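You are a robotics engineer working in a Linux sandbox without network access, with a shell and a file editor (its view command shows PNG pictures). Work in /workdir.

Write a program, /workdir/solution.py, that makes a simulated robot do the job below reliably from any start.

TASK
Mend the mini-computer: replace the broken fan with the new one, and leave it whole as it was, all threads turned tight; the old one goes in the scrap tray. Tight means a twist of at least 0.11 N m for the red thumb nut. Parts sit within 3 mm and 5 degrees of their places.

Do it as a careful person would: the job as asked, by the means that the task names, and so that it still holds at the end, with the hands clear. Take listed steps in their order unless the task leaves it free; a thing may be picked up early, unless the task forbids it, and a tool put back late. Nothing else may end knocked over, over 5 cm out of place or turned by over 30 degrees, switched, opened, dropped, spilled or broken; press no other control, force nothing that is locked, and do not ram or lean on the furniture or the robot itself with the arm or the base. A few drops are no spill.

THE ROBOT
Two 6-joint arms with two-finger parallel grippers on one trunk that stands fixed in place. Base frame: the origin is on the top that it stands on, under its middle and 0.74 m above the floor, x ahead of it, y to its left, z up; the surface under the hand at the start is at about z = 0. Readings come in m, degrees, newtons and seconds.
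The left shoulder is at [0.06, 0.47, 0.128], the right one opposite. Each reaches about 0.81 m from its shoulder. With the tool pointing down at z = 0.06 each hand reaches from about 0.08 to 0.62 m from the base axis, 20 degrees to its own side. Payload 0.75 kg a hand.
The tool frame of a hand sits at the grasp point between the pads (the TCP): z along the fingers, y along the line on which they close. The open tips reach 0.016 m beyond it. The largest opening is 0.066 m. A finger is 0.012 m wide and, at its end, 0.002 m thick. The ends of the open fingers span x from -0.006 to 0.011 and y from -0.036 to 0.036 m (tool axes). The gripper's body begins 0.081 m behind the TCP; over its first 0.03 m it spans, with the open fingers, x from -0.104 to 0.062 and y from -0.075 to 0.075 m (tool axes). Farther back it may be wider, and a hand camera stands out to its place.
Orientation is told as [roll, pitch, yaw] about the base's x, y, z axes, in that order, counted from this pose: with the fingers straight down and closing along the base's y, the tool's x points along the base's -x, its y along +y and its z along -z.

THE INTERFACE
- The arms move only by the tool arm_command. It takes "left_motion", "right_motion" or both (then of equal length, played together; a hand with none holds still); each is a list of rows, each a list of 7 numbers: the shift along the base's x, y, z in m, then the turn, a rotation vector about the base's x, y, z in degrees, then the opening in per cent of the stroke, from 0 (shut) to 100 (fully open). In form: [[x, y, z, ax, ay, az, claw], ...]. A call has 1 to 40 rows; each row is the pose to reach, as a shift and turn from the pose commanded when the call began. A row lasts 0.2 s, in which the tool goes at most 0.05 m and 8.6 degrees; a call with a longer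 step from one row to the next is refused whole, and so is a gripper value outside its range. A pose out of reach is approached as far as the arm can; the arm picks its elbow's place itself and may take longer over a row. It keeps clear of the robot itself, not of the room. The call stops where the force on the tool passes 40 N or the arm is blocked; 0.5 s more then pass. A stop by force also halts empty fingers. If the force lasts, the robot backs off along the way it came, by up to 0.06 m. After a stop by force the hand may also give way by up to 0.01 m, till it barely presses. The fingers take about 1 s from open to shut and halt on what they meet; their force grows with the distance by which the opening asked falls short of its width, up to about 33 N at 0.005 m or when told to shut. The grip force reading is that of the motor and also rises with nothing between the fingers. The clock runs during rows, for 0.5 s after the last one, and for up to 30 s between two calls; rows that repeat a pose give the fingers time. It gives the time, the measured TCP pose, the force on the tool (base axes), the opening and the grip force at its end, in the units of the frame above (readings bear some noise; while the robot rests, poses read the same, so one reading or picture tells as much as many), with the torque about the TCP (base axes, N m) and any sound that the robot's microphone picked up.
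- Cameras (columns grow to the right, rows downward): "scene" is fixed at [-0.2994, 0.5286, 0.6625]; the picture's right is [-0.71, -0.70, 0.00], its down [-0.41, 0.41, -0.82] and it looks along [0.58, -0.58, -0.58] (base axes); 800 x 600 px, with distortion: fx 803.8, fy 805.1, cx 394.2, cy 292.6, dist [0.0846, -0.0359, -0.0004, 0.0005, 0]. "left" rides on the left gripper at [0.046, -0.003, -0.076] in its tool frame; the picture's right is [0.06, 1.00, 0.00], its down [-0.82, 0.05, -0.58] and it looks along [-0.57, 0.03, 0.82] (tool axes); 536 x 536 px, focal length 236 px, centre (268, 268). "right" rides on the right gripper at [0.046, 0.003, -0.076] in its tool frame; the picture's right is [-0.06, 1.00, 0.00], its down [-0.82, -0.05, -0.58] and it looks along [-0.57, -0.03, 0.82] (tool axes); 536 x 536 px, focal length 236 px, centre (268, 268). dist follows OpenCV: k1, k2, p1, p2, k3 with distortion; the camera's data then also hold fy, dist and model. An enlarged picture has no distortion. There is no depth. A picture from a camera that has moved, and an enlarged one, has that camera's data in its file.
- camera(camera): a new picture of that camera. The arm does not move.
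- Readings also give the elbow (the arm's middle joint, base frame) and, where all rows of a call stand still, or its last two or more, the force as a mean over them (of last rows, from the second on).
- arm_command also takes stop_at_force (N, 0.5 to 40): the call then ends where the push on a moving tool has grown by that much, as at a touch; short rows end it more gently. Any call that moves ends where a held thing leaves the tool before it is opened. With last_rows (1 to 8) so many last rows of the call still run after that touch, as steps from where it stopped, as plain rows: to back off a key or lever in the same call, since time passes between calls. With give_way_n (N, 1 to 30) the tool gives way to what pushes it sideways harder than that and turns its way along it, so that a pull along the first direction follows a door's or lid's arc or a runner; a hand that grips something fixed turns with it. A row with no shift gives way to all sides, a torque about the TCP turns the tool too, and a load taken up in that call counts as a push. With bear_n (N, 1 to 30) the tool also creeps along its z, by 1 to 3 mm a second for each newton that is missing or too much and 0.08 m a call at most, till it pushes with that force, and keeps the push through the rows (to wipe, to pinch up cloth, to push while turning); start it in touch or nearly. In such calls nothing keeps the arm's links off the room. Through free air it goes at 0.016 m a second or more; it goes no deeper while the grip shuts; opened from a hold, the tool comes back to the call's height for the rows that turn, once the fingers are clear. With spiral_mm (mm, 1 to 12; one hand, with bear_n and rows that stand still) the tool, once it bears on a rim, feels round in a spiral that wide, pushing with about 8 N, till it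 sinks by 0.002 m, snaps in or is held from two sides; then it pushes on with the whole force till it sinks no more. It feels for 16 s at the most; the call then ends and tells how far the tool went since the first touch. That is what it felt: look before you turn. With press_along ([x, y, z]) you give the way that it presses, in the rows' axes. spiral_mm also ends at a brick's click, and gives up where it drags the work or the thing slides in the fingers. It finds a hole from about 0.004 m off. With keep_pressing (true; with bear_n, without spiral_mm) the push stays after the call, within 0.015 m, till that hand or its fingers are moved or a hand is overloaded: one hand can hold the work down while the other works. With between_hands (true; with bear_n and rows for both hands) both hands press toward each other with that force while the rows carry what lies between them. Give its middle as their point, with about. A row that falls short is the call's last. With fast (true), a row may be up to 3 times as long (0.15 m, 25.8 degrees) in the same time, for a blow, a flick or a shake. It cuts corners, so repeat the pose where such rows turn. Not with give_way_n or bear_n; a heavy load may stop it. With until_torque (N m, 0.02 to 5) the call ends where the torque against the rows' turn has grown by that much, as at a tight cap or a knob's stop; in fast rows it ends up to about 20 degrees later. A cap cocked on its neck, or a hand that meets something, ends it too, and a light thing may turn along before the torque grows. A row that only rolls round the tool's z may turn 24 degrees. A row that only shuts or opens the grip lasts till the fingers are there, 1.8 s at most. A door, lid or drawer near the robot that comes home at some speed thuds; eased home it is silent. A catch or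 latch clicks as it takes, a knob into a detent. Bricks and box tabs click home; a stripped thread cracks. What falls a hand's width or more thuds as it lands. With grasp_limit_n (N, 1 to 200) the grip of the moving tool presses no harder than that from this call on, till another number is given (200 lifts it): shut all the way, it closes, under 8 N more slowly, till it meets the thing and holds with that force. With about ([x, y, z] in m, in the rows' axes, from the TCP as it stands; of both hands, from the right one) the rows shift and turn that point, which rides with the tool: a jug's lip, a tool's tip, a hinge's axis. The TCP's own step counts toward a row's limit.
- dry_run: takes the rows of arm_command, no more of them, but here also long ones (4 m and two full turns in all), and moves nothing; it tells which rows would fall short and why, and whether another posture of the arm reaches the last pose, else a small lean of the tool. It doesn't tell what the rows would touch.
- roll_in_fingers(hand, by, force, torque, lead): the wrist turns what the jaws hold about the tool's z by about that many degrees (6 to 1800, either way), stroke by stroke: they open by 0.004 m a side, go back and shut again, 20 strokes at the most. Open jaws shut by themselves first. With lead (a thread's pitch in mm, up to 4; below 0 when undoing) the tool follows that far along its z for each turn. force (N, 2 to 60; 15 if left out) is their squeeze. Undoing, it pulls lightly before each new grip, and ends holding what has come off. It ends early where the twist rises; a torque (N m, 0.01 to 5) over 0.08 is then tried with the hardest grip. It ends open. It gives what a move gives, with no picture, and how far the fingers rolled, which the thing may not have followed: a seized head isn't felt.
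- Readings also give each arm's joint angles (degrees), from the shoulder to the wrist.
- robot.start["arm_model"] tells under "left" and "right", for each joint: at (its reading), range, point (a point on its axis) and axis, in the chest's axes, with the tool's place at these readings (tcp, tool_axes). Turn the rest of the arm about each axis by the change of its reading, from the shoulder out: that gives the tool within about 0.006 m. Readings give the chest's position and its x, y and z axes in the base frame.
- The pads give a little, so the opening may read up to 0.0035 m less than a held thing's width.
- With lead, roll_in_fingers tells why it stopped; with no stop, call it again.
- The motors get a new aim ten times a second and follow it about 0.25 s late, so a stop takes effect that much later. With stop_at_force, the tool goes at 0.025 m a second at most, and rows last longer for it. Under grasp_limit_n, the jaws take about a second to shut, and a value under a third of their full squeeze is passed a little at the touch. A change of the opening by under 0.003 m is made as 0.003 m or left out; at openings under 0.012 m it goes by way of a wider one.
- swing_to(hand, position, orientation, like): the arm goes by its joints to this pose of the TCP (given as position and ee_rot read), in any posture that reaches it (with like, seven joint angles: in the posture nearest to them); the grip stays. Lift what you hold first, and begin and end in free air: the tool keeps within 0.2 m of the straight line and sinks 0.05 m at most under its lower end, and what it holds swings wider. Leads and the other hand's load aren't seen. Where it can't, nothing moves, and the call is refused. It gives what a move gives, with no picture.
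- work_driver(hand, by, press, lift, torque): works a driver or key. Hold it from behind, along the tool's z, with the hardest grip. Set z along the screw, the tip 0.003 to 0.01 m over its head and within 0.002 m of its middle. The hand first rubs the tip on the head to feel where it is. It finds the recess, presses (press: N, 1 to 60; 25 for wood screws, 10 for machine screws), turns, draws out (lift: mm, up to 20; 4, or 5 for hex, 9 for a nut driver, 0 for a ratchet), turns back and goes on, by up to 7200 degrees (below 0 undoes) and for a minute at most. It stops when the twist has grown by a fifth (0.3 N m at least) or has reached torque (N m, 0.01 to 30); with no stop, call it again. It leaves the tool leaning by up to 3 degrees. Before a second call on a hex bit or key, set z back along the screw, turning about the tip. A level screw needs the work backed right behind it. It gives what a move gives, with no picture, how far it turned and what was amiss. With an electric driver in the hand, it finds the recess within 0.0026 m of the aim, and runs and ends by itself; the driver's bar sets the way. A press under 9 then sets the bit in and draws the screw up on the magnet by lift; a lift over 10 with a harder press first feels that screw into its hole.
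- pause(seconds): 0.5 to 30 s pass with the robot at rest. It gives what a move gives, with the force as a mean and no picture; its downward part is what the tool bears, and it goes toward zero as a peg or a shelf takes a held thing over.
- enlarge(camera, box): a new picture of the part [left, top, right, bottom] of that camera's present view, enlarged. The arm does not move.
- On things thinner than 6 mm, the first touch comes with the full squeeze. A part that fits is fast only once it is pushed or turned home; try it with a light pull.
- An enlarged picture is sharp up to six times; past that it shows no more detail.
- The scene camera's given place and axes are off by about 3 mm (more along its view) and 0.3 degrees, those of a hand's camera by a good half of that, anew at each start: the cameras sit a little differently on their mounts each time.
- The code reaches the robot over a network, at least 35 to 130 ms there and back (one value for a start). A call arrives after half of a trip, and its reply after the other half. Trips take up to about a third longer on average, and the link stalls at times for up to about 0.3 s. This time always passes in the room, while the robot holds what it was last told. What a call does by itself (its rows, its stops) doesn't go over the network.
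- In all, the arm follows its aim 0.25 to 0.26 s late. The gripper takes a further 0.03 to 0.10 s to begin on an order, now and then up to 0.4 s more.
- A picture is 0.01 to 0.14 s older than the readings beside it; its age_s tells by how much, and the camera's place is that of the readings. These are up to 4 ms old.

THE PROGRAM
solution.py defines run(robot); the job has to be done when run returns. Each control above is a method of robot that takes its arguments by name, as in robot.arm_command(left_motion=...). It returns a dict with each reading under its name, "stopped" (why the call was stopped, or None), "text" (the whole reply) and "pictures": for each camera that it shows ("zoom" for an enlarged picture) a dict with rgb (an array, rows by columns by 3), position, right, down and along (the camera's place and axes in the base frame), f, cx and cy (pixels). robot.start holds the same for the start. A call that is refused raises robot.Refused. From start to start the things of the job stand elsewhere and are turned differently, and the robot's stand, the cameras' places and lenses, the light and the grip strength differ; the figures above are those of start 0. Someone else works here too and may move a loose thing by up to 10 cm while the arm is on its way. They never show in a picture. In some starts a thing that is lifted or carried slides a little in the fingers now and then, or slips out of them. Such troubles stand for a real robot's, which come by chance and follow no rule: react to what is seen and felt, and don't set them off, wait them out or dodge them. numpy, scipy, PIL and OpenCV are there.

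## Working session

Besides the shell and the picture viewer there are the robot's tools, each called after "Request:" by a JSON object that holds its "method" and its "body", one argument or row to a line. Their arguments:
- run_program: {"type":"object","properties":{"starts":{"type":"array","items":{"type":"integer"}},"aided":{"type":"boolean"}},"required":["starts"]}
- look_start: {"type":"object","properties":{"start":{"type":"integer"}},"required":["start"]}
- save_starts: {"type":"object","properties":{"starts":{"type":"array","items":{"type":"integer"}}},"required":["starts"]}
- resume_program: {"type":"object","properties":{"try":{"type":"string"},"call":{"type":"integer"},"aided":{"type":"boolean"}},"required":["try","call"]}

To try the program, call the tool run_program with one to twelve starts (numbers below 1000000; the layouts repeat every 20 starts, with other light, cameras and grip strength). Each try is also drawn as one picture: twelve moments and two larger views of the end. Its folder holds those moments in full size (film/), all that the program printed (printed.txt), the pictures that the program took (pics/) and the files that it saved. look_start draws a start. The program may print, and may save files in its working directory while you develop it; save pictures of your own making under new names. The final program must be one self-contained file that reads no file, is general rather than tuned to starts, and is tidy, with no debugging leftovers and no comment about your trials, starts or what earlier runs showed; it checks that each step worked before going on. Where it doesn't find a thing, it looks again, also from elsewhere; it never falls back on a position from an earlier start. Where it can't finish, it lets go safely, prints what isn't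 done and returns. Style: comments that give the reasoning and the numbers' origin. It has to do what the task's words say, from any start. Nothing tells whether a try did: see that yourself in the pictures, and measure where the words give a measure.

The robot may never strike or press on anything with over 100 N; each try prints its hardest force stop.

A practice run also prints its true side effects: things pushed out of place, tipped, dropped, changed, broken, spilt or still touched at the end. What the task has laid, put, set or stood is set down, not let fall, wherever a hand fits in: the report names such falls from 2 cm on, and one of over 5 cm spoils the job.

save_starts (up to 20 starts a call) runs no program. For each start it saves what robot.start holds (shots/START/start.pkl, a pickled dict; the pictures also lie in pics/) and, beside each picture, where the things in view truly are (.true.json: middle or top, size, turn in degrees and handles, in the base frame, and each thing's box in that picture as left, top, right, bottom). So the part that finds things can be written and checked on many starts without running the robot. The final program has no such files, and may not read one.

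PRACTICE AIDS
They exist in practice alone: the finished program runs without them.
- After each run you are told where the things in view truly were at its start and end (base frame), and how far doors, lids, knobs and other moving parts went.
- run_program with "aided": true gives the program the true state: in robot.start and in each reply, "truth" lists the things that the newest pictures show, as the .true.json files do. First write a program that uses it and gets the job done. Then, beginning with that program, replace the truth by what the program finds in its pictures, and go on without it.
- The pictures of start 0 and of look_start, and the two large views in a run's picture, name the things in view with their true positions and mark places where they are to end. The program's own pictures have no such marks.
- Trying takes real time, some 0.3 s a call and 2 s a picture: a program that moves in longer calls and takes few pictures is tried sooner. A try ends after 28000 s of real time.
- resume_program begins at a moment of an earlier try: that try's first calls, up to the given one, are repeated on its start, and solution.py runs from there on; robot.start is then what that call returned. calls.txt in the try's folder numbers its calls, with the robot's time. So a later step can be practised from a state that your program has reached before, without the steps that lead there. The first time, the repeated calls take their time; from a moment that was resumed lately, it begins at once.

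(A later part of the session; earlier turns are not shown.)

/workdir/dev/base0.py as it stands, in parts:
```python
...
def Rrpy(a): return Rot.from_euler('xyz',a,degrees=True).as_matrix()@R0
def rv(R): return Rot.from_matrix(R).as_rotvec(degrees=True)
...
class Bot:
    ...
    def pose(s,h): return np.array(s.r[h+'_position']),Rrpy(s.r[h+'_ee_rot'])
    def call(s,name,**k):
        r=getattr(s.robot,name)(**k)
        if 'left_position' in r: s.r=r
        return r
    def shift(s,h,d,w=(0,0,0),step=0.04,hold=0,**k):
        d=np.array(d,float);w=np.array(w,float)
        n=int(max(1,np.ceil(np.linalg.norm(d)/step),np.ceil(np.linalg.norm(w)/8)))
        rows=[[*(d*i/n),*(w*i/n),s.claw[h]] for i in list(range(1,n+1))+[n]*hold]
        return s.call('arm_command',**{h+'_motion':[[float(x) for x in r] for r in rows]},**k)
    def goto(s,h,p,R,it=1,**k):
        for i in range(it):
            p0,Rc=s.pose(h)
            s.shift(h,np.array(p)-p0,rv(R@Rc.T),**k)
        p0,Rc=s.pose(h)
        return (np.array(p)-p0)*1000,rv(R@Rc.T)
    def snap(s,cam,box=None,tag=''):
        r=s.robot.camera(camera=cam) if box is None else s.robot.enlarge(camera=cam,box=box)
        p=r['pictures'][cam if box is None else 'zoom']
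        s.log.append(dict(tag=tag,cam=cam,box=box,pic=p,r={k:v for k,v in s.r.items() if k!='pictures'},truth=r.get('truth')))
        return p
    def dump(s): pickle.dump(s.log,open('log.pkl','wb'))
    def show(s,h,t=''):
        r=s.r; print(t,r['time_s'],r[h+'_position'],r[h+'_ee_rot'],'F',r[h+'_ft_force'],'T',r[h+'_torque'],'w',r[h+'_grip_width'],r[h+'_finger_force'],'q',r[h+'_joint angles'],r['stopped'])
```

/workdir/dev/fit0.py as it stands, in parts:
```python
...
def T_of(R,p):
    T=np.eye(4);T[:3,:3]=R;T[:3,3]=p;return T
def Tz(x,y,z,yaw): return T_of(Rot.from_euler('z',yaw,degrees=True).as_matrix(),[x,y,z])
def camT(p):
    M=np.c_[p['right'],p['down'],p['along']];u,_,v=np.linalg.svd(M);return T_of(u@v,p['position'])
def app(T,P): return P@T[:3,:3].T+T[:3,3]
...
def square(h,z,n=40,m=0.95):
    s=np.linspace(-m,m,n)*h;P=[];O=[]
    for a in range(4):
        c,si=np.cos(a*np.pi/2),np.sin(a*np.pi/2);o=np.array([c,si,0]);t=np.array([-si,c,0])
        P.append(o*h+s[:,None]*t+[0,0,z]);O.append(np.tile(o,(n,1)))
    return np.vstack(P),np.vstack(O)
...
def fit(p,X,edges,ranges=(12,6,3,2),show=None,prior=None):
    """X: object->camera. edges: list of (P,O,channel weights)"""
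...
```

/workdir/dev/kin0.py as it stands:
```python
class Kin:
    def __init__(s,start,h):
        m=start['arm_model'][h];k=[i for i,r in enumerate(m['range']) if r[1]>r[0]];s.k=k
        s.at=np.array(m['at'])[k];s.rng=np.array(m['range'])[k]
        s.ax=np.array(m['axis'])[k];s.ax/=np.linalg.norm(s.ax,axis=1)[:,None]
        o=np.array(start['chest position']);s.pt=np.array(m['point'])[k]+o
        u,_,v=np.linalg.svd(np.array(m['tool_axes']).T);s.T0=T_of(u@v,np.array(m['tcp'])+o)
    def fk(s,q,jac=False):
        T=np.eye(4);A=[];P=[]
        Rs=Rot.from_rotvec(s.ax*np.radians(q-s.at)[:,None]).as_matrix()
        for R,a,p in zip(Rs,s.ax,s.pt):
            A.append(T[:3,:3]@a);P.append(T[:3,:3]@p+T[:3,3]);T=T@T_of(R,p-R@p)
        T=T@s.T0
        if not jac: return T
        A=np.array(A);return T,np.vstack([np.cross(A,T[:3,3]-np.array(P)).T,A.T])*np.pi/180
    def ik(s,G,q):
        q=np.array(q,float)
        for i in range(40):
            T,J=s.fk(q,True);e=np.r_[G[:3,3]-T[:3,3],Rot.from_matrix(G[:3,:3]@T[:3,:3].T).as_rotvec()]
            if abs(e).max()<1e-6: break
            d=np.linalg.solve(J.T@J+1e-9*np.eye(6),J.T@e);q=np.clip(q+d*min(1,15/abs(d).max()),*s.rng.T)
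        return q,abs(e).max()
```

```bash
cd /workdir; cat > w/c.py <<'E'
import pickle,numpy as np,cv2
L=pickle.load(open('runs/004_start13/log.pkl','rb'))
ims=[l['pic']['rgb'][:,:,::-1] for l in L if l['tag'].startswith('claw')]
print([(l['tag'],l['r'][l['cam']+'_grip_width']) for l in L if l['tag'].startswith('claw')])
g=lambda i:(255*(i/255)**0.6).astype(np.uint8)
cv2.imwrite('w/o.png',g(np.vstack([np.hstack([ims[4],ims[1],ims[2]]),np.hstack([ims[3],ims[8],ims[7]])])))
E
python3 w/c.py
```

```text
[('claw75', 0.05), ('claw50', 0.033), ('claw25', 0.016), ('claw0', 0.0), ('claw100', 0.0655), ('claw75', 0.05), ('claw50', 0.033), ('claw25', 0.017), ('claw0', 0.0), ('claw100', 0.0659)]
```

View /workdir/w/o.png

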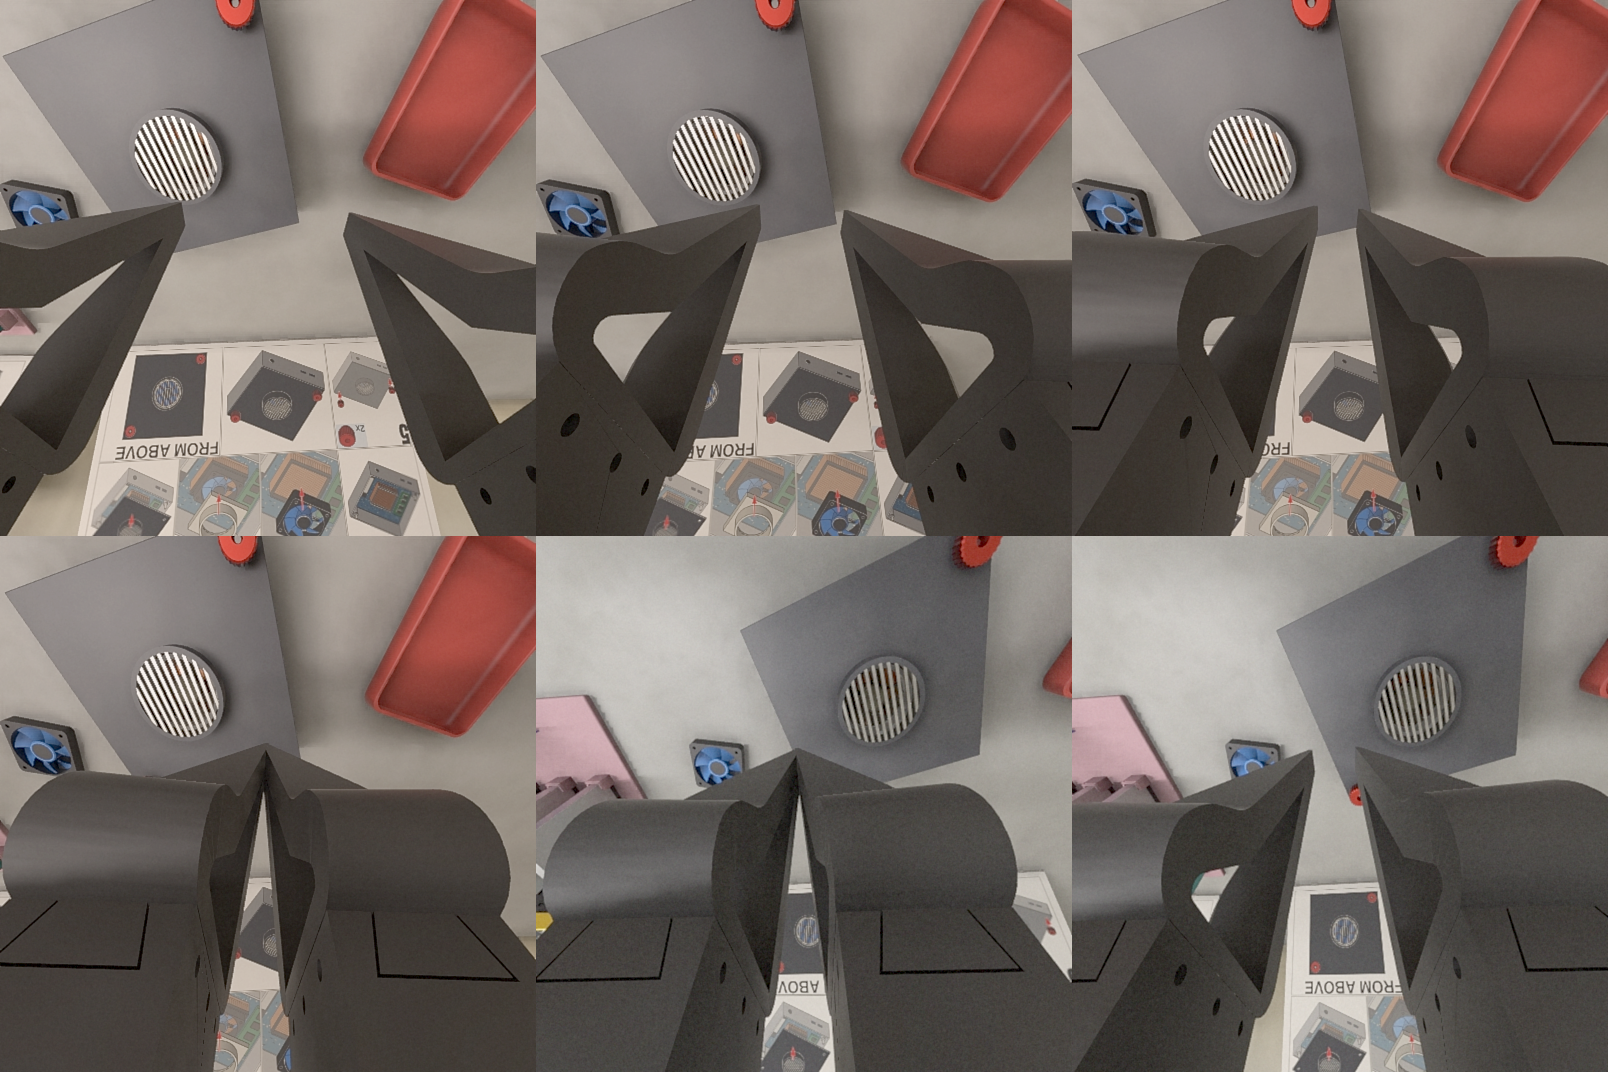

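```bash
cd /workdir; cat > dev/x0.py <<'E'
gray=np.array([1,1,1])/3;red=np.array([-1,.5,.5])/2
LID=[(*square(0.07,0.045),gray)]
inv=np.linalg.inv
class X(Bot):
    def __init__(s,robot):
        Bot.__init__(s,robot);s.D={h:np.eye(4) for h in s.claw}
        for h in s.claw: s.claw[h]=min(100,s.r[h+'_grip_width']/0.066*100)
    def Tr(s,h): return T_of(s.pose(h)[1],s.pose(h)[0])
    def true(s,h): return s.Tr(h)@s.D[h]
    def fix(s,h,W,E,tag='fix',ranges=(25,20,12,6,3,2)):
        p=s.snap(h,tag=tag);M=inv(s.Tr(h))@camT(p)
        Xo,inl,r=fit(p,inv(s.true(h)@M)@W,E,ranges=ranges,show=f'fit{len(s.log)}.png')
        s.D[h]=inv(s.Tr(h))@W@inv(Xo)@inv(M);print('fix',inl.sum(),s.D[h][:3,3]*1000,rv(s.D[h][:3,:3]))
    def to(s,h,p,yaw,it=2,tol=0.7,**k):
        G=T_of(Rrpy([0,0,yaw]),p)@inv(s.D[h])
        for i in range(it):
            e=s.goto(h,G[:3,3],G[:3,:3],**k)
            if np.linalg.norm(e[0])<tol or s.r['stopped']: break
        print('to',np.array(p),'err',e[0].round(1),e[1].round(1),i+1,s.r['stopped'] or '')
    def grip(s,h,c,**k):
        s.claw[h]=c;s.shift(h,[0,0,0],**k);s.show(h,'grip')
    def extra(s):
        print('   ',[l for l in s.r['text'].split('\n') if not l.startswith(('left','right','chest','time','truth'))])
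    def truth(s,names=('mini-computer','red thumb nut')):
        r=s.robot.camera(camera='scene')
        for t in r['truth']:
            if t['name'] in names and 'centre' in t: print('   T',t['name'],t['centre'],t['yaw'],t['tilt'])
    def save(s): pickle.dump((s.D,s.claw),open('state.pkl','wb'));s.dump()
    def load(s,run): s.D,s.claw=pickle.load(open(f'/workdir/runs/{run}/state.pkl','rb'))
E
cat dev/base0.py dev/fit0.py dev/kin0.py dev/x0.py > dev/lib0.py; cp dev/lib0.py solution.py; cat >> solution.py <<'E'
def run(robot):
    b=X(robot);h='left';W=Tz(0.187,0.07,0,-62)
    b.shift('right',[0,-0.3,0.03])
    b.to(h,[0.187,0.07,0.13],0,it=1);b.fix(h,W,LID)
    n=app(W,np.array([[.058,.058,0]]))[0]
    b.to(h,n+[0,0,0.10],0);b.snap(h,[168,100,368,300]);b.grip(h,50)
    b.to(h,n+[0,0,0.085],0,it=4);b.snap(h,[168,100,368,300])
    b.to(h,n+[0,0,0.065],0,it=3);b.snap(h,[168,100,368,300])
    b.grip(h,0,grasp_limit_n=15);b.snap(h,[168,100,368,300]);b.truth()
    for i in range(8):
        b.call('roll_in_fingers',hand=h,by=-360,force=20,lead=-0.7);b.show(h,'roll');b.extra();b.truth();b.snap(h,[168,100,368,300])
        if b.r[h+'_grip_width']<0.019: break
    b.save()
E
```

```text
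(no output)
```

Request:
{"method": "run_program", "body": {
  "starts": [0],
  "aided": true
}}

```text
start 0: the program ran to its end; ended at 335 s after 43 calls; force stops 0; side effects: none; picture: runs/005_start0/film.png
truly, at the start (base frame, m): mini-computer middle [0.187, 0.07, 0.027], turned -62.0 degrees; air duct middle [0.187, 0.07, 0.041], turned -62.0 degrees; computer lid middle [0.187, 0.07, 0.051], turned -62.0 degrees; new fan middle [0.384, 0.017, 0.006], turned 65.0 degrees; red thumb nut middle [0.109, 0.094, 0.052], turned -62.0 degrees; red thumb nut middle [0.265, 0.045, 0.052], turned -62.0 degrees; broken fan middle [0.187, 0.07, 0.03], turned -62.0 degrees; scrap tray top [0.27, -0.114, 0.004], turned 88.0 degrees; hard drive middle [0.355, -0.234, 0.058], turned -90.0 degrees; scrap tray middle [0.27, -0.114, 0.013], turned 88.0 degrees; hard drive middle [0.355, -0.278, 0.058], turned -90.0 degrees; server fan middle [0.455, -0.253, 0.048], turned -90.0 degrees; hard drive middle [0.355, -0.322, 0.058], turned -90.0 degrees; controller card middle [0.261, -0.3, 0.037], turned -90.0 degrees; repair leaflet middle [0.59, 0.056, 0.133], turned -92.0 degrees; drive holder middle [0.367, -0.3, 0.012], turned -90.0 degrees
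truly, at the end (base frame, m): mini-computer middle [0.189, 0.074, 0.027], turned -60.0 degrees; air duct middle [0.189, 0.074, 0.041], turned -60.0 degrees; computer lid middle [0.189, 0.074, 0.051], turned -60.0 degrees; new fan middle [0.384, 0.017, 0.006], turned 65.0 degrees; red thumb nut middle [0.109, 0.095, 0.052], turned -60.0 degrees; red thumb nut middle [0.268, 0.053, 0.057], turned -106.0 degrees; broken fan middle [0.189, 0.074, 0.03], turned -60.0 degrees; scrap tray top [0.27, -0.114, 0.004], turned 88.0 degrees; scrap tray middle [0.27, -0.114, 0.013], turned 88.0 degrees; hard drive middle [0.355, -0.366, 0.058], turned -90.0 degrees; hard drive middle [0.355, -0.322, 0.058], turned -90.0 degrees; hard drive middle [0.355, -0.278, 0.058], turned -90.0 degrees; dust screen middle [0.455, -0.347, 0.056], turned -90.0 degrees; controller card middle [0.261, -0.3, 0.037], turned -90.0 degrees; hard drive middle [0.355, -0.234, 0.058], turned -90.0 degrees; server frame middle [0.38, -0.505, 0.068], turned -90.0 degrees

   T red thumb nut [0.266, 0.047, 0.053] -69.0 0
roll 108.0 [0.2659, 0.0467, 0.0648] [0.9, 0.6, 52.7] F [-0.3, 0.7, -0.7] T [-0.11, -0.12, -0.03] w 0.0271 0.2 q [63.7, 27.3, 0.0, 82.7, 1.1, 70.6, 115.9] None
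    ['fingers rolled: -360.0', 'strokes: 3']
   T mini-computer [0.188, 0.071, 0.027] -62.0 0
   T red thumb nut [0.109, 0.094, 0.052] -62.0 0
   T red thumb nut [0.266, 0.047, 0.054] -60.0 0
roll 139.0 [0.2655, 0.0464, 0.0657] [1.1, 0.7, 51.9] F [-0.6, 2.0, -0.6] T [-0.12, -0.09, -0.06] w 0.0257 0.1 q [63.7, 27.4, 0.0, 82.3, 1.2, 70.9, 115.1] None
    ['fingers rolled: -360.0', 'strokes: 3']
   T mini-computer [0.188, 0.071, 0.027] -62.0 0
   T red thumb nut [0.109, 0.094, 0.052] -62.0 0
   T red thumb nut [0.266, 0.047, 0.054] -59.0 0
roll 171.3 [0.2667, 0.049, 0.0656] [1.5, 0.4, 50.4] F [-1.6, 1.3, -0.5] T [-0.08, -0.1, -0.02] w 0.0261 0.0 q [63.4, 27.4, 0.0, 82.4, 1.0, 71.4, 113.4] None
    ['fingers rolled: -360.0', 'strokes: 3']
   T mini-computer [0.188, 0.071, 0.027] -61.0 0
   T red thumb nut [0.109, 0.094, 0.052] -61.0 0
   T red thumb nut [0.267, 0.049, 0.055] -60.0 0
roll 203.0 [0.2676, 0.0512, 0.0637] [1.9, -0.2, 49.4] F [1.4, -4.4, 0.6] T [0.12, 0.1, -0.04] w 0.0257 0.1 q [63.4, 27.6, 0.0, 82.4, 0.6, 71.8, 112.5] None
    ['fingers rolled: -360.0', 'strokes: 3']
   T mini-computer [0.188, 0.074, 0.027] -60.0 0
   T red thumb nut [0.109, 0.094, 0.052] -60.0 0
   T red thumb nut [0.268, 0.053, 0.056] -60.0 0
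roll 267.5 [0.2666, 0.0536, 0.0628] [2.8, -2.0, 88.2] F [-0.9, 0.6, 1.5] T [0.14, 0.11, 0.05] w 0.0653 0.1 q [63.0, 28.1, 0.0, 81.8, 1.6, 73.1, 150.7] None
    ['fingers rolled: -316.0', 'strokes: 3']
   T mini-computer [0.189, 0.074, 0.027] -60.0 0
   T red thumb nut [0.109, 0.095, 0.052] -60.0 0
   T red thumb nut [0.268, 0.053, 0.057] -112.0 0
roll 302.1 [0.2676, 0.0509, 0.0674] [2.9, -1.6, 87.5] F [-0.2, 0.2, -0.3] T [0.01, -0.07, -0.06] w 0.0257 0.0 q [62.9, 28.1, 0.0, 80.9, 1.8, 73.8, 149.8] None
    ['fingers rolled: -360.0', 'strokes: 3']
   T mini-computer [0.189, 0.074, 0.027] -60.0 0
   T red thumb nut [0.109, 0.095, 0.052] -60.0 0
   T red thumb nut [0.268, 0.053, 0.057] -113.0 0
roll 334.6 [0.2681, 0.0529, 0.0705] [3.2, -2.1, 87.4] F [-0.5, -0.4, 0.1] T [-0.02, 0.0, 0.01] w 0.0261 0.0 q [62.8, 27.9, 0.0, 80.6, 1.8, 74.8, 149.6] None
    ['fingers rolled: -360.0', 'strokes: 3']
   T mini-computer [0.189, 0.074, 0.027] -60.0 0
   T red thumb nut [0.109, 0.095, 0.052] -60.0 0
   T red thumb nut [0.268, 0.053, 0.057] -106.0 0
```

```bash
cd /workdir; head -30 runs/005_start0/printed.txt | cut -c1-220; cat > dev/mont.py <<'E'
import sys,glob,cv2,numpy as np
# usage: mont.py run cols size pattern-or-indices
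run=sys.argv[1];cols=int(sys.argv[2]);sz=int(sys.argv[3]);sel=sys.argv[4:]
fs=sorted(glob.glob(f'/workdir/runs/{run}/pics/*.png'),key=lambda f:int(f.split('/')[-1].split('_')[0]))
if sel and sel[0].isalpha(): fs=[f for f in fs if any(k in f.split('/')[-1] for k in sel[0].split('X'))];sel=sel[1:]
if sel and ':' in sel[0]: a=[int(x) if x else None for x in sel[0].split(':')];fs=fs[slice(*a)]
elif sel: fs=[f for f in fs if str(int(f.split('/')[-1].split('_')[0])) in sel]
ims=[]
for f in fs:
    im=cv2.imread(f);s=sz/max(im.shape[:2]);im=cv2.resize(im,None,fx=s,fy=s,interpolation=cv2.INTER_AREA);o=np.zeros((sz,sz,3),np.uint8);o[:im.shape[0],:im.shape[1]]=(255*(im[:sz,:sz]/255)**0.8)
    cv2.putText(o,f.split('/')[-1][:-4],(5,18),0,0.55,(0,255,255),1);ims.append(o)
while len(ims)%cols: ims.append(ims[0]*0)
cv2.imwrite('/workdir/w/o.png',np.vstack([np.hstack(ims[i:i+cols]) for i in range(0,len(ims),cols)]));print(len(fs))
E
python3 dev/mont.py 005_start0 4 360 zoom
```

```text
to [0.187 0.07  0.13 ] err [ 3.1 -1.8 -4.1] [0.3 0.3 0.4] 1 
fix 129 [-1.5797  0.6763 -0.9994] [-0.2861 -0.5495 -3.062 ]
to [0.2654 0.046  0.1   ] err [-0.4  2.7  1.3] [ 0.1 -0.3  0. ] 2 
grip 7.8 [0.2649, 0.0426, 0.0982] [-0.3, 0.6, -3.1] F [-1.6, 4.4, -0.1] T [-0.09, -0.03, 0.0] w 0.033 0.1 q [64.1, 25.7, 0.0, 78.8, 0.8, 75.6, 60.8] None
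to [0.2654 0.046  0.085 ] err [ 0.3 -0.9  1.8] [-0.1 -0.1  0. ] 4 
to [0.2654 0.046  0.065 ] err [-0.1  0.   0.9] [-0.1  0.  -0.1] 3 
grip 15.7 [0.2635, 0.0453, 0.0623] [-0.3, 0.8, -3.1] F [-1.3, 2.0, 2.8] T [-0.12, -0.05, 0.04] w 0.0162 12.6 q [64.1, 27.3, 0.0, 83.3, 0.9, 69.5, 60.6] None
   T mini-computer [0.187, 0.07, 0.027] -62.0 0
   T red thumb nut [0.109, 0.094, 0.052] -62.0 0
   T red thumb nut [0.266, 0.046, 0.052] -62.0 0
roll 76.1 [0.2658, 0.0465, 0.0643] [0.9, 0.7, 54.4] F [-0.7, 1.3, -0.4] T [-0.06, -0.13, -0.01] w 0.0271 0.1 q [63.7, 27.3, 0.0, 82.8, 1.1, 70.4, 117.6] None
    ['fingers rolled: -360.0', 'strokes: 7']
   T mini-computer [0.188, 0.071, 0.027] -62.0 0
   T red thumb nut [0.109, 0.094, 0.052] -62.0 0
   T red thumb nut [0.266, 0.047, 0.053] -69.0 0
roll 108.0 [0.2659, 0.0467, 0.0648] [0.9, 0.6, 52.7] F [-0.3, 0.7, -0.7] T [-0.11, -0.12, -0.03] w 0.0271 0.2 q [63.7, 27.3, 0.0, 82.7, 1.1, 70.6, 115.9] None
    ['fingers rolled: -360.0', 'strokes: 3']
   T mini-computer [0.188, 0.071, 0.027] -62.0 0
   T red thumb nut [0.109, 0.094, 0.052] -62.0 0
   T red thumb nut [0.266, 0.047, 0.054] -60.0 0
roll 139.0 [0.2655, 0.0464, 0.0657] [1.1, 0.7, 51.9] F [-0.6, 2.0, -0.6] T [-0.12, -0.09, -0.06] w 0.0257 0.1 q [63.7, 27.4, 0.0, 82.3, 1.2, 70.9, 115.1] None
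    ['fingers rolled: -360.0', 'strokes: 3']
   T mini-computer [0.188, 0.071, 0.027] -62.0 0
   T red thumb nut [0.109, 0.094, 0.052] -62.0 0
   T red thumb nut [0.266, 0.047, 0.054] -59.0 0
roll 171.3 [0.2667, 0.049, 0.0656] [1.5, 0.4, 50.4] F [-1.6, 1.3, -0.5] T [-0.08, -0.1, -0.02] w 0.0261 0.0 q [63.4, 27.4, 0.0, 82.4, 1.0, 71.4, 113.4] None
    ['fingers rolled: -360.0', 'strokes: 3']
   T mini-computer [0.188, 0.071, 0.027] -61.0 0
   T red thumb nut [0.109, 0.094, 0.052] -61.0 0
   T red thumb nut [0.267, 0.049, 0.055] -60.0 0
12
```

View /workdir/w/o.png

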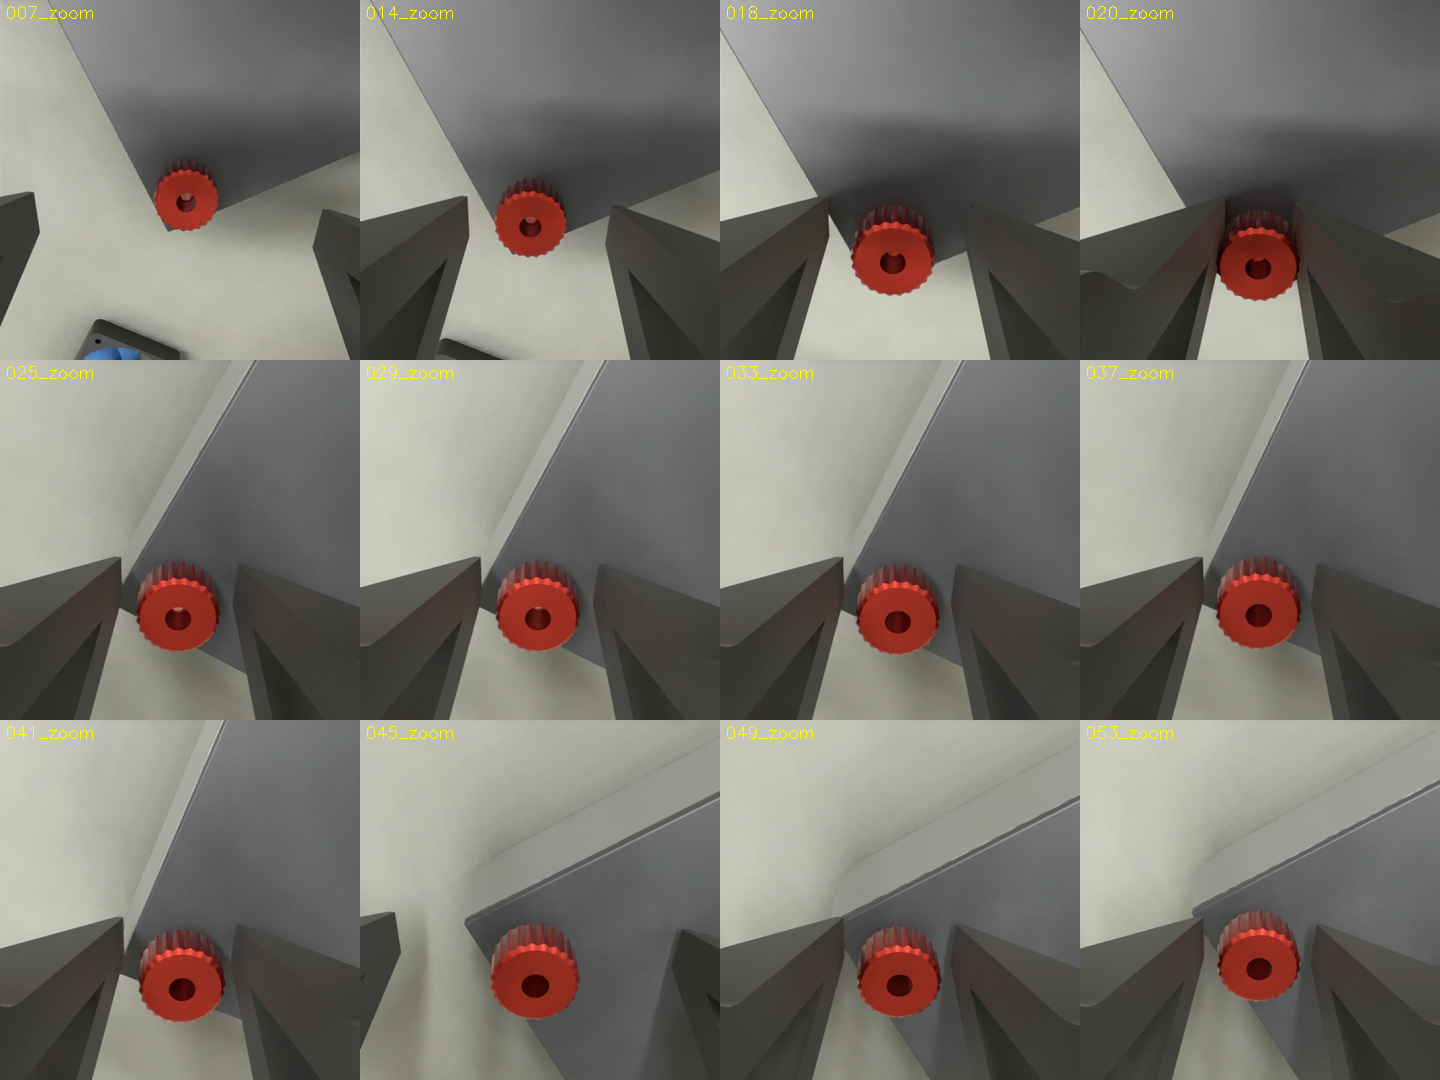

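```bash
cd /workdir; tail -3 runs/005_start0/calls.txt; cp dev/lib0.py solution.py; cat >> solution.py <<'E'
def run(robot):
    b=X(robot);h='left';b.load('005_start0');b.claw[h]=50;Z=[168,100,368,300]
    W=Tz(0.189,0.074,0,-60)
    n=app(W,np.array([[.058,.058,0]]))[0]
    b.to(h,n+[0,0,0.069],88,it=3);b.grip(h,0,grasp_limit_n=15);b.snap(h,Z)
    for i in range(5):
        b.shift(h,[0,0,0.005]);b.show(h,'up');b.snap(h,Z)
    b.truth()
    b.to(h,[0.3,0.3,0.1],0);b.to(h,[0.3,0.3,0.035],0)
    for i in range(7):
        b.shift(h,[0,0,-0.004]);b.show(h,'dn')
    b.snap(h,Z);b.grip(h,50);b.shift(h,[0,0,0.1]);b.snap(h,Z)
    b.to(h,[0.187,0.07,0.13],0,it=1);b.fix(h,W,LID)
    n=app(W,np.array([[-.058,-.058,0]]))[0]
    b.to(h,n+[0,0,0.085],0,it=3);b.to(h,n+[0,0,0.065],0,it=3);b.snap(h,Z)
    b.call('roll_in_fingers',hand=h,by=-1800,force=20,lead=-0.8);b.show(h,'roll');b.extra();b.truth();b.snap(h,Z)
    b.call('roll_in_fingers',hand=h,by=-900,force=20,lead=-0.8);b.show(h,'roll');b.extra();b.truth();b.snap(h,Z)
    b.save()
E
```

```text
41 334.6 s roll_in_fingers
42 334.7 s camera
43 334.9 s enlarge
```

Request:
{"method": "resume_program", "body": {
  "try": "005_start0",
  "call": 43,
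  "aided": true
}}

```text
start 0: the program ran to its end; ended at 522 s after 46 calls; force stops 1, the hardest at 42 N; side effects: none; picture: runs/006_start0/film.png
truly, at the start (base frame, m): mini-computer middle [0.187, 0.07, 0.027], turned -62.0 degrees; air duct middle [0.187, 0.07, 0.041], turned -62.0 degrees; computer lid middle [0.187, 0.07, 0.051], turned -62.0 degrees; new fan middle [0.384, 0.017, 0.006], turned 65.0 degrees; red thumb nut middle [0.109, 0.094, 0.052], turned -62.0 degrees; red thumb nut middle [0.265, 0.045, 0.052], turned -62.0 degrees; broken fan middle [0.187, 0.07, 0.03], turned -62.0 degrees; scrap tray top [0.27, -0.114, 0.004], turned 88.0 degrees; hard drive middle [0.355, -0.234, 0.058], turned -90.0 degrees; scrap tray middle [0.27, -0.114, 0.013], turned 88.0 degrees; hard drive middle [0.355, -0.278, 0.058], turned -90.0 degrees; server fan middle [0.455, -0.253, 0.048], turned -90.0 degrees; hard drive middle [0.355, -0.322, 0.058], turned -90.0 degrees; controller card middle [0.261, -0.3, 0.037], turned -90.0 degrees; repair leaflet middle [0.59, 0.056, 0.133], turned -92.0 degrees; drive holder middle [0.367, -0.3, 0.012], turned -90.0 degrees
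truly, at the end (base frame, m): mini-computer middle [0.189, 0.077, 0.027], turned -62.0 degrees; air duct middle [0.189, 0.077, 0.041], turned -62.0 degrees; computer lid middle [0.189, 0.077, 0.051], turned -62.0 degrees; new fan middle [0.384, 0.017, 0.006], turned 65.0 degrees; red thumb nut middle [0.11, 0.101, 0.055], turned -136.0 degrees; red thumb nut middle [0.301, 0.299, 0.007], turned 161.0 degrees; broken fan middle [0.189, 0.077, 0.03], turned -62.0 degrees; scrap tray top [0.27, -0.114, 0.004], turned 88.0 degrees; hard drive middle [0.355, -0.366, 0.058], turned -90.0 degrees; hard drive middle [0.355, -0.322, 0.058], turned -90.0 degrees; hard drive middle [0.355, -0.278, 0.058], turned -90.0 degrees; dust screen middle [0.455, -0.347, 0.056], turned -90.0 degrees; controller card middle [0.261, -0.3, 0.037], turned -90.0 degrees; hard drive middle [0.355, -0.234, 0.058], turned -90.0 degrees; scrap tray middle [0.27, -0.114, 0.013], turned 88.0 degrees; server frame middle [0.38, -0.505, 0.068], turned -90.0 degrees
.6  0.4] 2 
to [0.3   0.3   0.035] err [0.6 0.4 1.6] [-0.1  0.  -0.3] 2 
dn 350.8 [0.2984, 0.2985, 0.0287] [-0.3, 0.5, -2.9] F [0.7, -0.1, 2.6] T [0.13, 0.11, -0.05] w 0.0158 16.0 q [35.4, 1.8, 0.0, 129.5, 0.7, 49.0, 32.0] None
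dn 351.6 [0.298, 0.2988, 0.0241] [-0.3, 0.4, -2.9] F [0.4, -0.5, 3.4] T [0.1, 0.11, -0.05] w 0.0158 15.5 q [35.4, 2.3, 0.0, 129.9, 0.7, 48.0, 32.0] None
dn 352.4 [0.298, 0.2985, 0.0204] [-0.3, 0.4, -2.9] F [1.1, -0.6, 2.6] T [0.13, 0.15, -0.01] w 0.0158 15.9 q [35.4, 2.8, 0.0, 130.1, 0.7, 47.2, 32.0] None
dn 353.2 [0.2979, 0.2985, 0.0186] [-0.4, 0.4, -2.8] F [-2.3, 1.6, 12.4] T [0.17, 0.16, -0.01] w 0.0158 15.6 q [35.4, 3.1, 0.0, 130.3, 0.7, 46.8, 32.1] None
dn 354.6 [0.2987, 0.2984, 0.016] [-0.4, 0.2, -2.7] F [-5.0, 3.2, 21.1] T [0.22, 0.14, 0.08] w 0.0162 14.8 q [35.4, 3.4, 0.0, 130.5, 0.7, 46.1, 32.2] None
dn 355.4 [0.2986, 0.2984, 0.0158] [-0.5, 0.2, -2.7] F [-9.8, 7.4, 37.2] T [0.49, 0.39, 0.11] w 0.0162 15.0 q [35.4, 3.5, 0.0, 130.5, 0.7, 46.0, 32.2] None
dn 356.2 [0.2987, 0.2984, 0.0161] [-0.5, 0.2, -2.7] F [0.9, -0.1, 5.4] T [0.08, 0.01, -0.04] w 0.0162 14.7 q [35.3, 3.4, 0.0, 130.5, 0.8, 46.0, 32.0] stopped in row 1 (left hand): the force on the tool passed its limit at 42 N (the readings are from after the stop); the commanded pose is now the measured one
grip 357.3 [0.2982, 0.2979, 0.0165] [-0.6, 0.2, -2.7] F [-1.9, 2.1, -0.1] T [-0.13, -0.14, 0.07] w 0.033 0.1 q [35.4, 3.4, 0.0, 130.5, 1.0, 46.1, 31.9] None
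to [0.187 0.07  0.13 ] err [-0.3 -2.1 -3.8] [-0.   0.9  0.2] 1 
fix 115 [-2.5059 -0.0508 -0.9902] [-0.5195 -0.4469 -2.3896]
to [0.1098 0.0952 0.085 ] err [ 0.8  0.6 -0.1] [ 0.3  0.  -0.1] 3 
to [0.1098 0.0952 0.065 ] err [ 1.3 -0.2  1.2] [-0.  -0.1  0.3] 3 
roll 440.5 [0.1089, 0.0962, 0.0625] [0.5, -0.4, 66.2] F [0.3, -1.9, 0.4] T [0.18, 0.0, -0.05] w 0.066 0.0 q [82.4, 11.4, 0.0, 108.1, 0.2, 61.0, 148.4] None
    ['stops so far: 1, the hardest at 42 N', 'fingers rolled: -490.0', 'strokes: 5']
   T mini-computer [0.188, 0.076, 0.027] -61.0 0
   T red thumb nut [0.11, 0.099, 0.053] 59.0 0
   T red thumb nut [0.301, 0.299, 0.007] 161.0 0
roll 521.5 [0.1101, 0.1008, 0.0629] [0.7, -1.0, 64.3] F [0.7, -1.5, 0.4] T [0.11, 0.05, 0.01] w 0.0469 0.1 q [82.3, 11.1, 0.0, 108.5, 0.0, 61.6, 146.5] None
    ['stops so far: 1, the hardest at 42 N', 'fingers rolled: -900.0', 'strokes: 6']
   T mini-computer [0.189, 0.077, 0.027] -62.0 0
   T red thumb nut [0.11, 0.101, 0.055] -136.0 0
   T red thumb nut [0.301, 0.299, 0.007] 161.0 0
```

```bash
cd /workdir; head -10 runs/006_start0/printed.txt | cut -c1-220; tail -2 runs/006_start0/calls.txt; python3 dev/mont.py 006_start0 4 360 zoom
```

```text
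to [0.2682 0.0528 0.069 ] err [ 0.2  0.5 -0.7] [0.2 0.1 0.2] 3 
grip 339.5 [0.2672, 0.0497, 0.069] [-0.5, 0.6, 84.8] F [2.8, -4.4, -0.3] T [0.11, 0.08, 0.02] w 0.0158 16.2 q [63.8, 25.8, 0.0, 84.4, -0.1, 68.9, 148.6] None
up 340.4 [0.2673, 0.0499, 0.0708] [-0.6, 0.7, 84.8] F [1.1, -5.7, -2.8] T [-0.23, -0.04, 0.02] w 0.0158 16.6 q [63.8, 25.6, 0.0, 84.4, -0.1, 69.0, 148.6] None
up 341.4 [0.2664, 0.0517, 0.0728] [-0.3, 0.2, 84.8] F [0.4, -1.3, -3.3] T [-0.18, -0.06, 0.03] w 0.0158 16.7 q [63.8, 25.4, 0.0, 84.2, -0.2, 70.0, 148.6] None
up 342.4 [0.2662, 0.0521, 0.0784] [-0.3, 0.2, 84.8] F [-0.3, -1.4, -3.1] T [-0.16, -0.02, 0.02] w 0.0158 16.2 q [63.8, 25.0, 0.0, 83.8, -0.2, 70.8, 148.6] None
up 343.3 [0.2661, 0.0522, 0.084] [-0.4, 0.3, 84.8] F [0.2, 0.1, -4.2] T [-0.17, -0.03, 0.0] w 0.0158 16.0 q [63.8, 24.6, 0.0, 83.3, -0.2, 71.6, 148.6] None
up 344.2 [0.266, 0.0518, 0.0887] [-0.4, 0.2, 84.8] F [0.8, -1.0, -4.0] T [-0.16, -0.02, 0.01] w 0.0158 15.9 q [63.8, 24.4, 0.0, 82.7, -0.2, 72.5, 148.6] None
   T mini-computer [0.189, 0.074, 0.027] -60.0 0
   T red thumb nut [0.109, 0.095, 0.052] -60.0 0
   T red thumb nut [0.267, 0.055, 0.077] -110.0 0
88 521.6 s camera
89 521.8 s enlarge
12
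```

View /workdir/w/o.png

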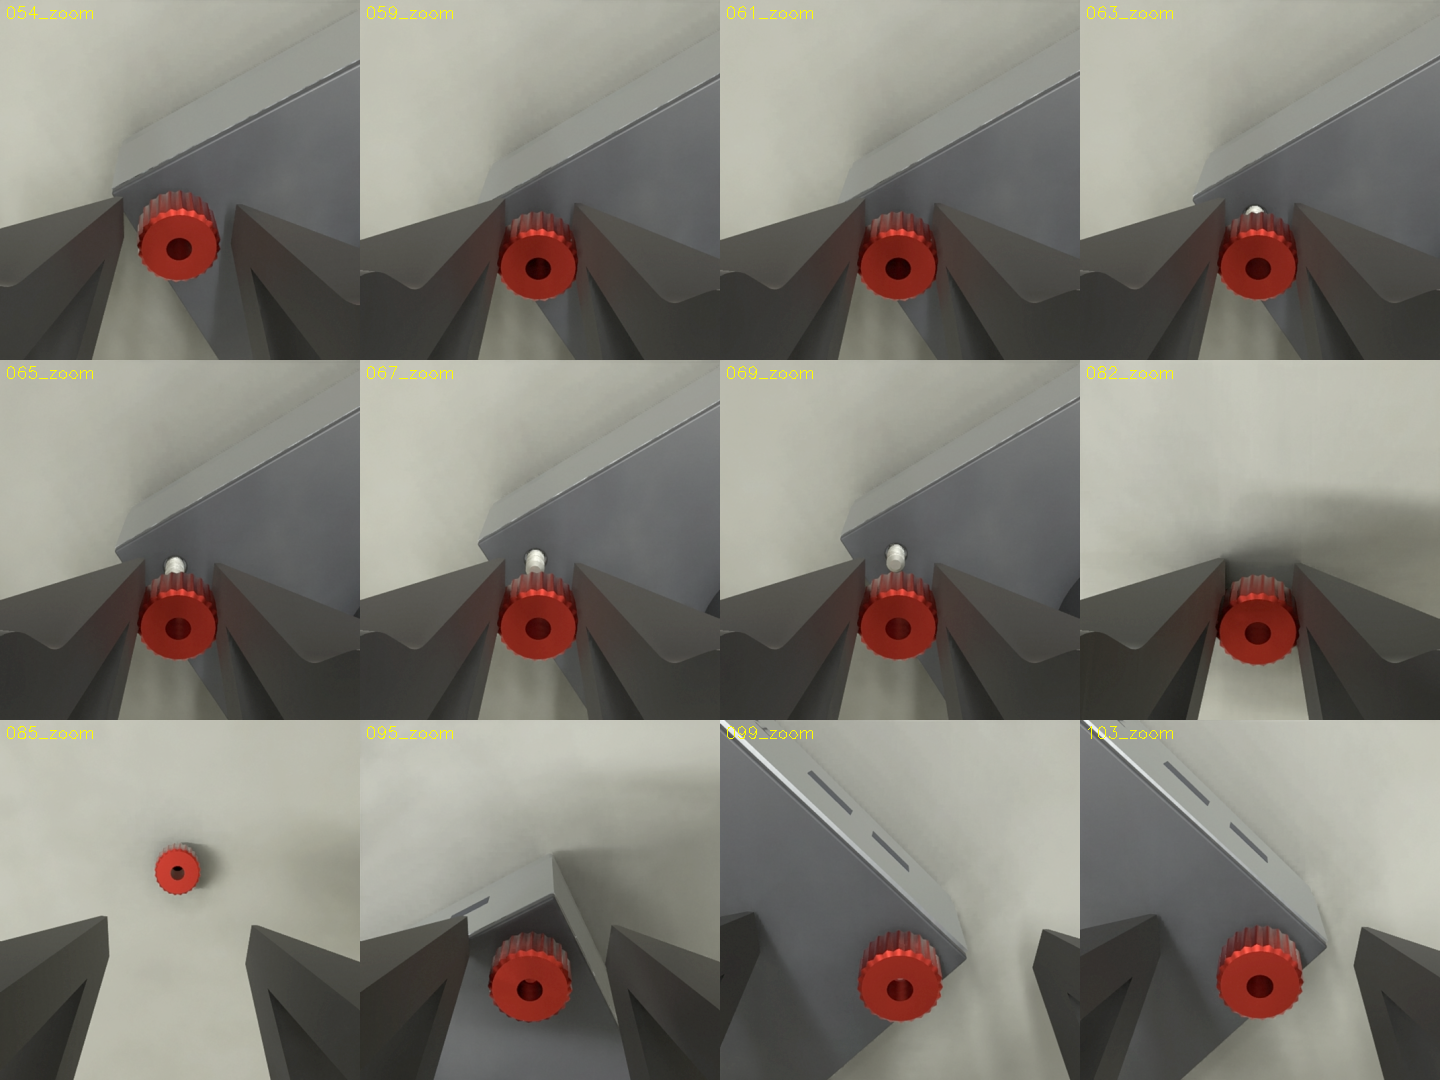

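```bash
cd /workdir; cp dev/lib0.py solution.py; cat >> solution.py <<'E'
def run(robot):
    b=X(robot);h='left';b.load('006_start0');b.claw[h]=45;Z=[168,100,368,300]
    W=Tz(0.189,0.077,0,-62)
    n=np.array([0.110,0.101,0])
    b.to(h,n+[0,0,0.09],60,it=1);b.fix(h,W,LID)
    b.to(h,n+[0,0,0.067],75,it=3);b.snap(h,Z)
    for k in range(8):
        z=b.pose(h)[1][:,2]
        rows=[[0,0,0,0,0,0,0]]+[[0,0,0,*(-z*24*i),0] for i in range(1,7)]
        if k==0: b.shift(h,[0,0,0],z*144)
        b.call('arm_command',left_motion=[[float(x) for x in r] for r in rows],grasp_limit_n=15);b.show(h,'turned')
        b.claw[h]=0
        if k==7: break
        rows=[[0,0,0,0,0,0,45]]+[[0,0,0,*(z*24*i),45] for i in range(1,7)]
        b.call('arm_command',left_motion=[[float(x) for x in r] for r in rows]);b.show(h,'back')
        b.snap(h,Z)
    b.truth()
    b.shift(h,[0,0,0.03],step=0.005,stop_at_force=10);b.show(h,'up');b.snap(h,Z)
    b.to(h,[0.3,0.35,0.1],0);b.to(h,[0.3,0.35,0.035],0)
    b.shift(h,[0,0,-0.025],step=0.002,stop_at_force=5);b.show(h,'dn');b.extra()
    b.grip(h,50);b.shift(h,[0,0,0.1]);b.claw[h]=100
    b.to(h,[0.187,0.07,0.13],0,it=1);b.snap(h);b.truth()
    b.save()
E
```

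```text
(no output)
```

Request:
{"method": "resume_program", "body": {
  "try": "006_start0",
  "call": 89,
  "aided": true
}}

```text
start 0: the program ran to its end; ended at 586 s after 42 calls; force stops 1, the hardest at 42 N; side effects: none; picture: runs/007_start0/film.png
truly, at the start (base frame, m): mini-computer middle [0.187, 0.07, 0.027], turned -62.0 degrees; air duct middle [0.187, 0.07, 0.041], turned -62.0 degrees; computer lid middle [0.187, 0.07, 0.051], turned -62.0 degrees; new fan middle [0.384, 0.017, 0.006], turned 65.0 degrees; red thumb nut middle [0.109, 0.094, 0.052], turned -62.0 degrees; red thumb nut middle [0.265, 0.045, 0.052], turned -62.0 degrees; broken fan middle [0.187, 0.07, 0.03], turned -62.0 degrees; scrap tray top [0.27, -0.114, 0.004], turned 88.0 degrees; hard drive middle [0.355, -0.234, 0.058], turned -90.0 degrees; scrap tray middle [0.27, -0.114, 0.013], turned 88.0 degrees; hard drive middle [0.355, -0.278, 0.058], turned -90.0 degrees; server fan middle [0.455, -0.253, 0.048], turned -90.0 degrees; hard drive middle [0.355, -0.322, 0.058], turned -90.0 degrees; controller card middle [0.261, -0.3, 0.037], turned -90.0 degrees; repair leaflet middle [0.59, 0.056, 0.133], turned -92.0 degrees; drive holder middle [0.367, -0.3, 0.012], turned -90.0 degrees
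truly, at the end (base frame, m): mini-computer middle [0.188, 0.078, 0.027], turned -63.0 degrees; air duct middle [0.188, 0.077, 0.041], turned -63.0 degrees; computer lid middle [0.188, 0.078, 0.051], turned -63.0 degrees; new fan middle [0.384, 0.017, 0.006], turned 65.0 degrees; red thumb nut middle [0.296, 0.351, 0.007], turned 158.0 degrees; red thumb nut middle [0.301, 0.299, 0.007], turned 161.0 degrees; broken fan middle [0.188, 0.078, 0.03], turned -63.0 degrees; scrap tray top [0.27, -0.114, 0.004], turned 88.0 degrees; hard drive middle [0.355, -0.366, 0.058], turned -90.0 degrees; hard drive middle [0.355, -0.322, 0.058], turned -90.0 degrees; scrap tray middle [0.27, -0.114, 0.013], turned 88.0 degrees; hard drive middle [0.355, -0.278, 0.058], turned -90.0 degrees; dust screen middle [0.455, -0.347, 0.056], turned -90.0 degrees; controller card middle [0.261, -0.3, 0.037], turned -90.0 degrees; hard drive middle [0.355, -0.234, 0.058], turned -90.0 degrees; server frame middle [0.38, -0.505, 0.068], turned -90.0 degrees
1 q [82.1, 11.7, 0.0, 108.0, 0.8, 61.9, 10.6] None
turned 554.8 [0.1101, 0.1034, 0.0623] [1.2, -3.2, 71.8] F [-0.1, 6.9, 0.4] T [-0.15, 0.02, -0.01] w 0.0162 15.6 q [82.4, 12.0, 0.0, 107.4, -0.3, 63.9, 154.3] None
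back 557.0 [0.1088, 0.0991, 0.0619] [-0.5, 1.6, -71.4] F [-0.1, 0.1, 5.9] T [0.06, -0.16, 0.03] w 0.0304 0.7 q [82.1, 11.6, 0.0, 108.1, 0.9, 61.8, 10.2] None
turned 560.0 [0.1101, 0.1031, 0.0625] [1.3, -2.8, 71.7] F [-0.4, 6.8, 0.8] T [-0.22, -0.08, -0.04] w 0.0162 16.0 q [82.3, 11.9, 0.0, 107.6, -0.1, 63.6, 154.0] None
back 562.2 [0.1086, 0.0991, 0.0615] [-0.5, 1.5, -71.7] F [-0.1, -4.3, 6.1] T [0.17, -0.15, -0.01] w 0.0304 0.4 q [82.1, 11.6, 0.0, 108.1, 0.9, 61.8, 10.0] None
turned 565.1 [0.1101, 0.1035, 0.0621] [1.3, -3.0, 71.9] F [-0.3, 10.4, 1.1] T [-0.19, -0.02, 0.0] w 0.0162 15.3 q [82.3, 11.9, 0.0, 107.6, -0.2, 63.7, 154.3] None
back 567.4 [0.1079, 0.0985, 0.0616] [-0.5, 1.4, -71.7] F [1.0, -1.7, 3.4] T [-0.1, -0.13, 0.02] w 0.0304 0.2 q [82.2, 11.6, 0.0, 108.1, 0.9, 61.6, 10.1] None
turned 570.9 [0.1098, 0.1027, 0.0623] [1.2, -2.7, 72.0] F [0.6, 7.0, -0.3] T [-0.18, -0.04, 0.01] w 0.0158 15.6 q [82.3, 11.8, 0.0, 107.8, 0.0, 63.3, 154.3] None
   T mini-computer [0.188, 0.078, 0.027] -63.0 0
   T red thumb nut [0.11, 0.102, 0.057] -127.0 4
   T red thumb nut [0.301, 0.299, 0.007] 161.0 0
up 572.8 [0.1081, 0.1023, 0.0835] [1.7, -3.6, 71.8] F [-0.1, -0.7, -3.3] T [-0.2, -0.07, -0.01] w 0.0158 15.7 q [82.5, 10.6, 0.0, 104.8, 0.0, 68.5, 154.3] None
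to [0.3  0.35 0.1 ] err [-2.   0.7 -2.1] [ 0.2 -0.3  0.4] 2 
to [0.3   0.35  0.035] err [-0.3 -1.3  1.7] [-0.1  0.1 -0.2] 2 
dn 581.3 [0.2985, 0.35, 0.0162] [0.1, 0.1, -2.7] F [1.0, 0.3, 3.6] T [-0.06, -0.19, -0.03] w 0.0162 14.9 q [26.7, -0.7, 0.0, 135.9, -0.1, 45.0, 24.0] stopped in row 12 (left hand): the force on the tool changed by as much as was asked; the commanded pose now lies on the row's line, as far along as the tool got
    ['stops so far: 1, the hardest at 42 N', "stopped in row 12 (left hand): the force on the tool changed by as much as was asked; the commanded pose now lies on the row's line, as far along as the tool got"]
grip 582.3 [0.2986, 0.3568, 0.0163] [0.6, 0.6, -2.2] F [-1.1, 7.4, 5.9] T [-0.14, -0.12, 0.0] w 0.032 0.2 q [25.6, -0.8, 0.0, 136.0, -0.5, 45.7, 23.6] None
to [0.187 0.07  0.13 ] err [-2.3 -0.5 -1.6] [-0.1  0.8 -0.1] 1 
   T mini-computer [0.188, 0.078, 0.027] -63.0 0
   T red thumb nut [0.296, 0.351, 0.007] 158.0 0
   T red thumb nut [0.301, 0.299, 0.007] 161.0 0
```

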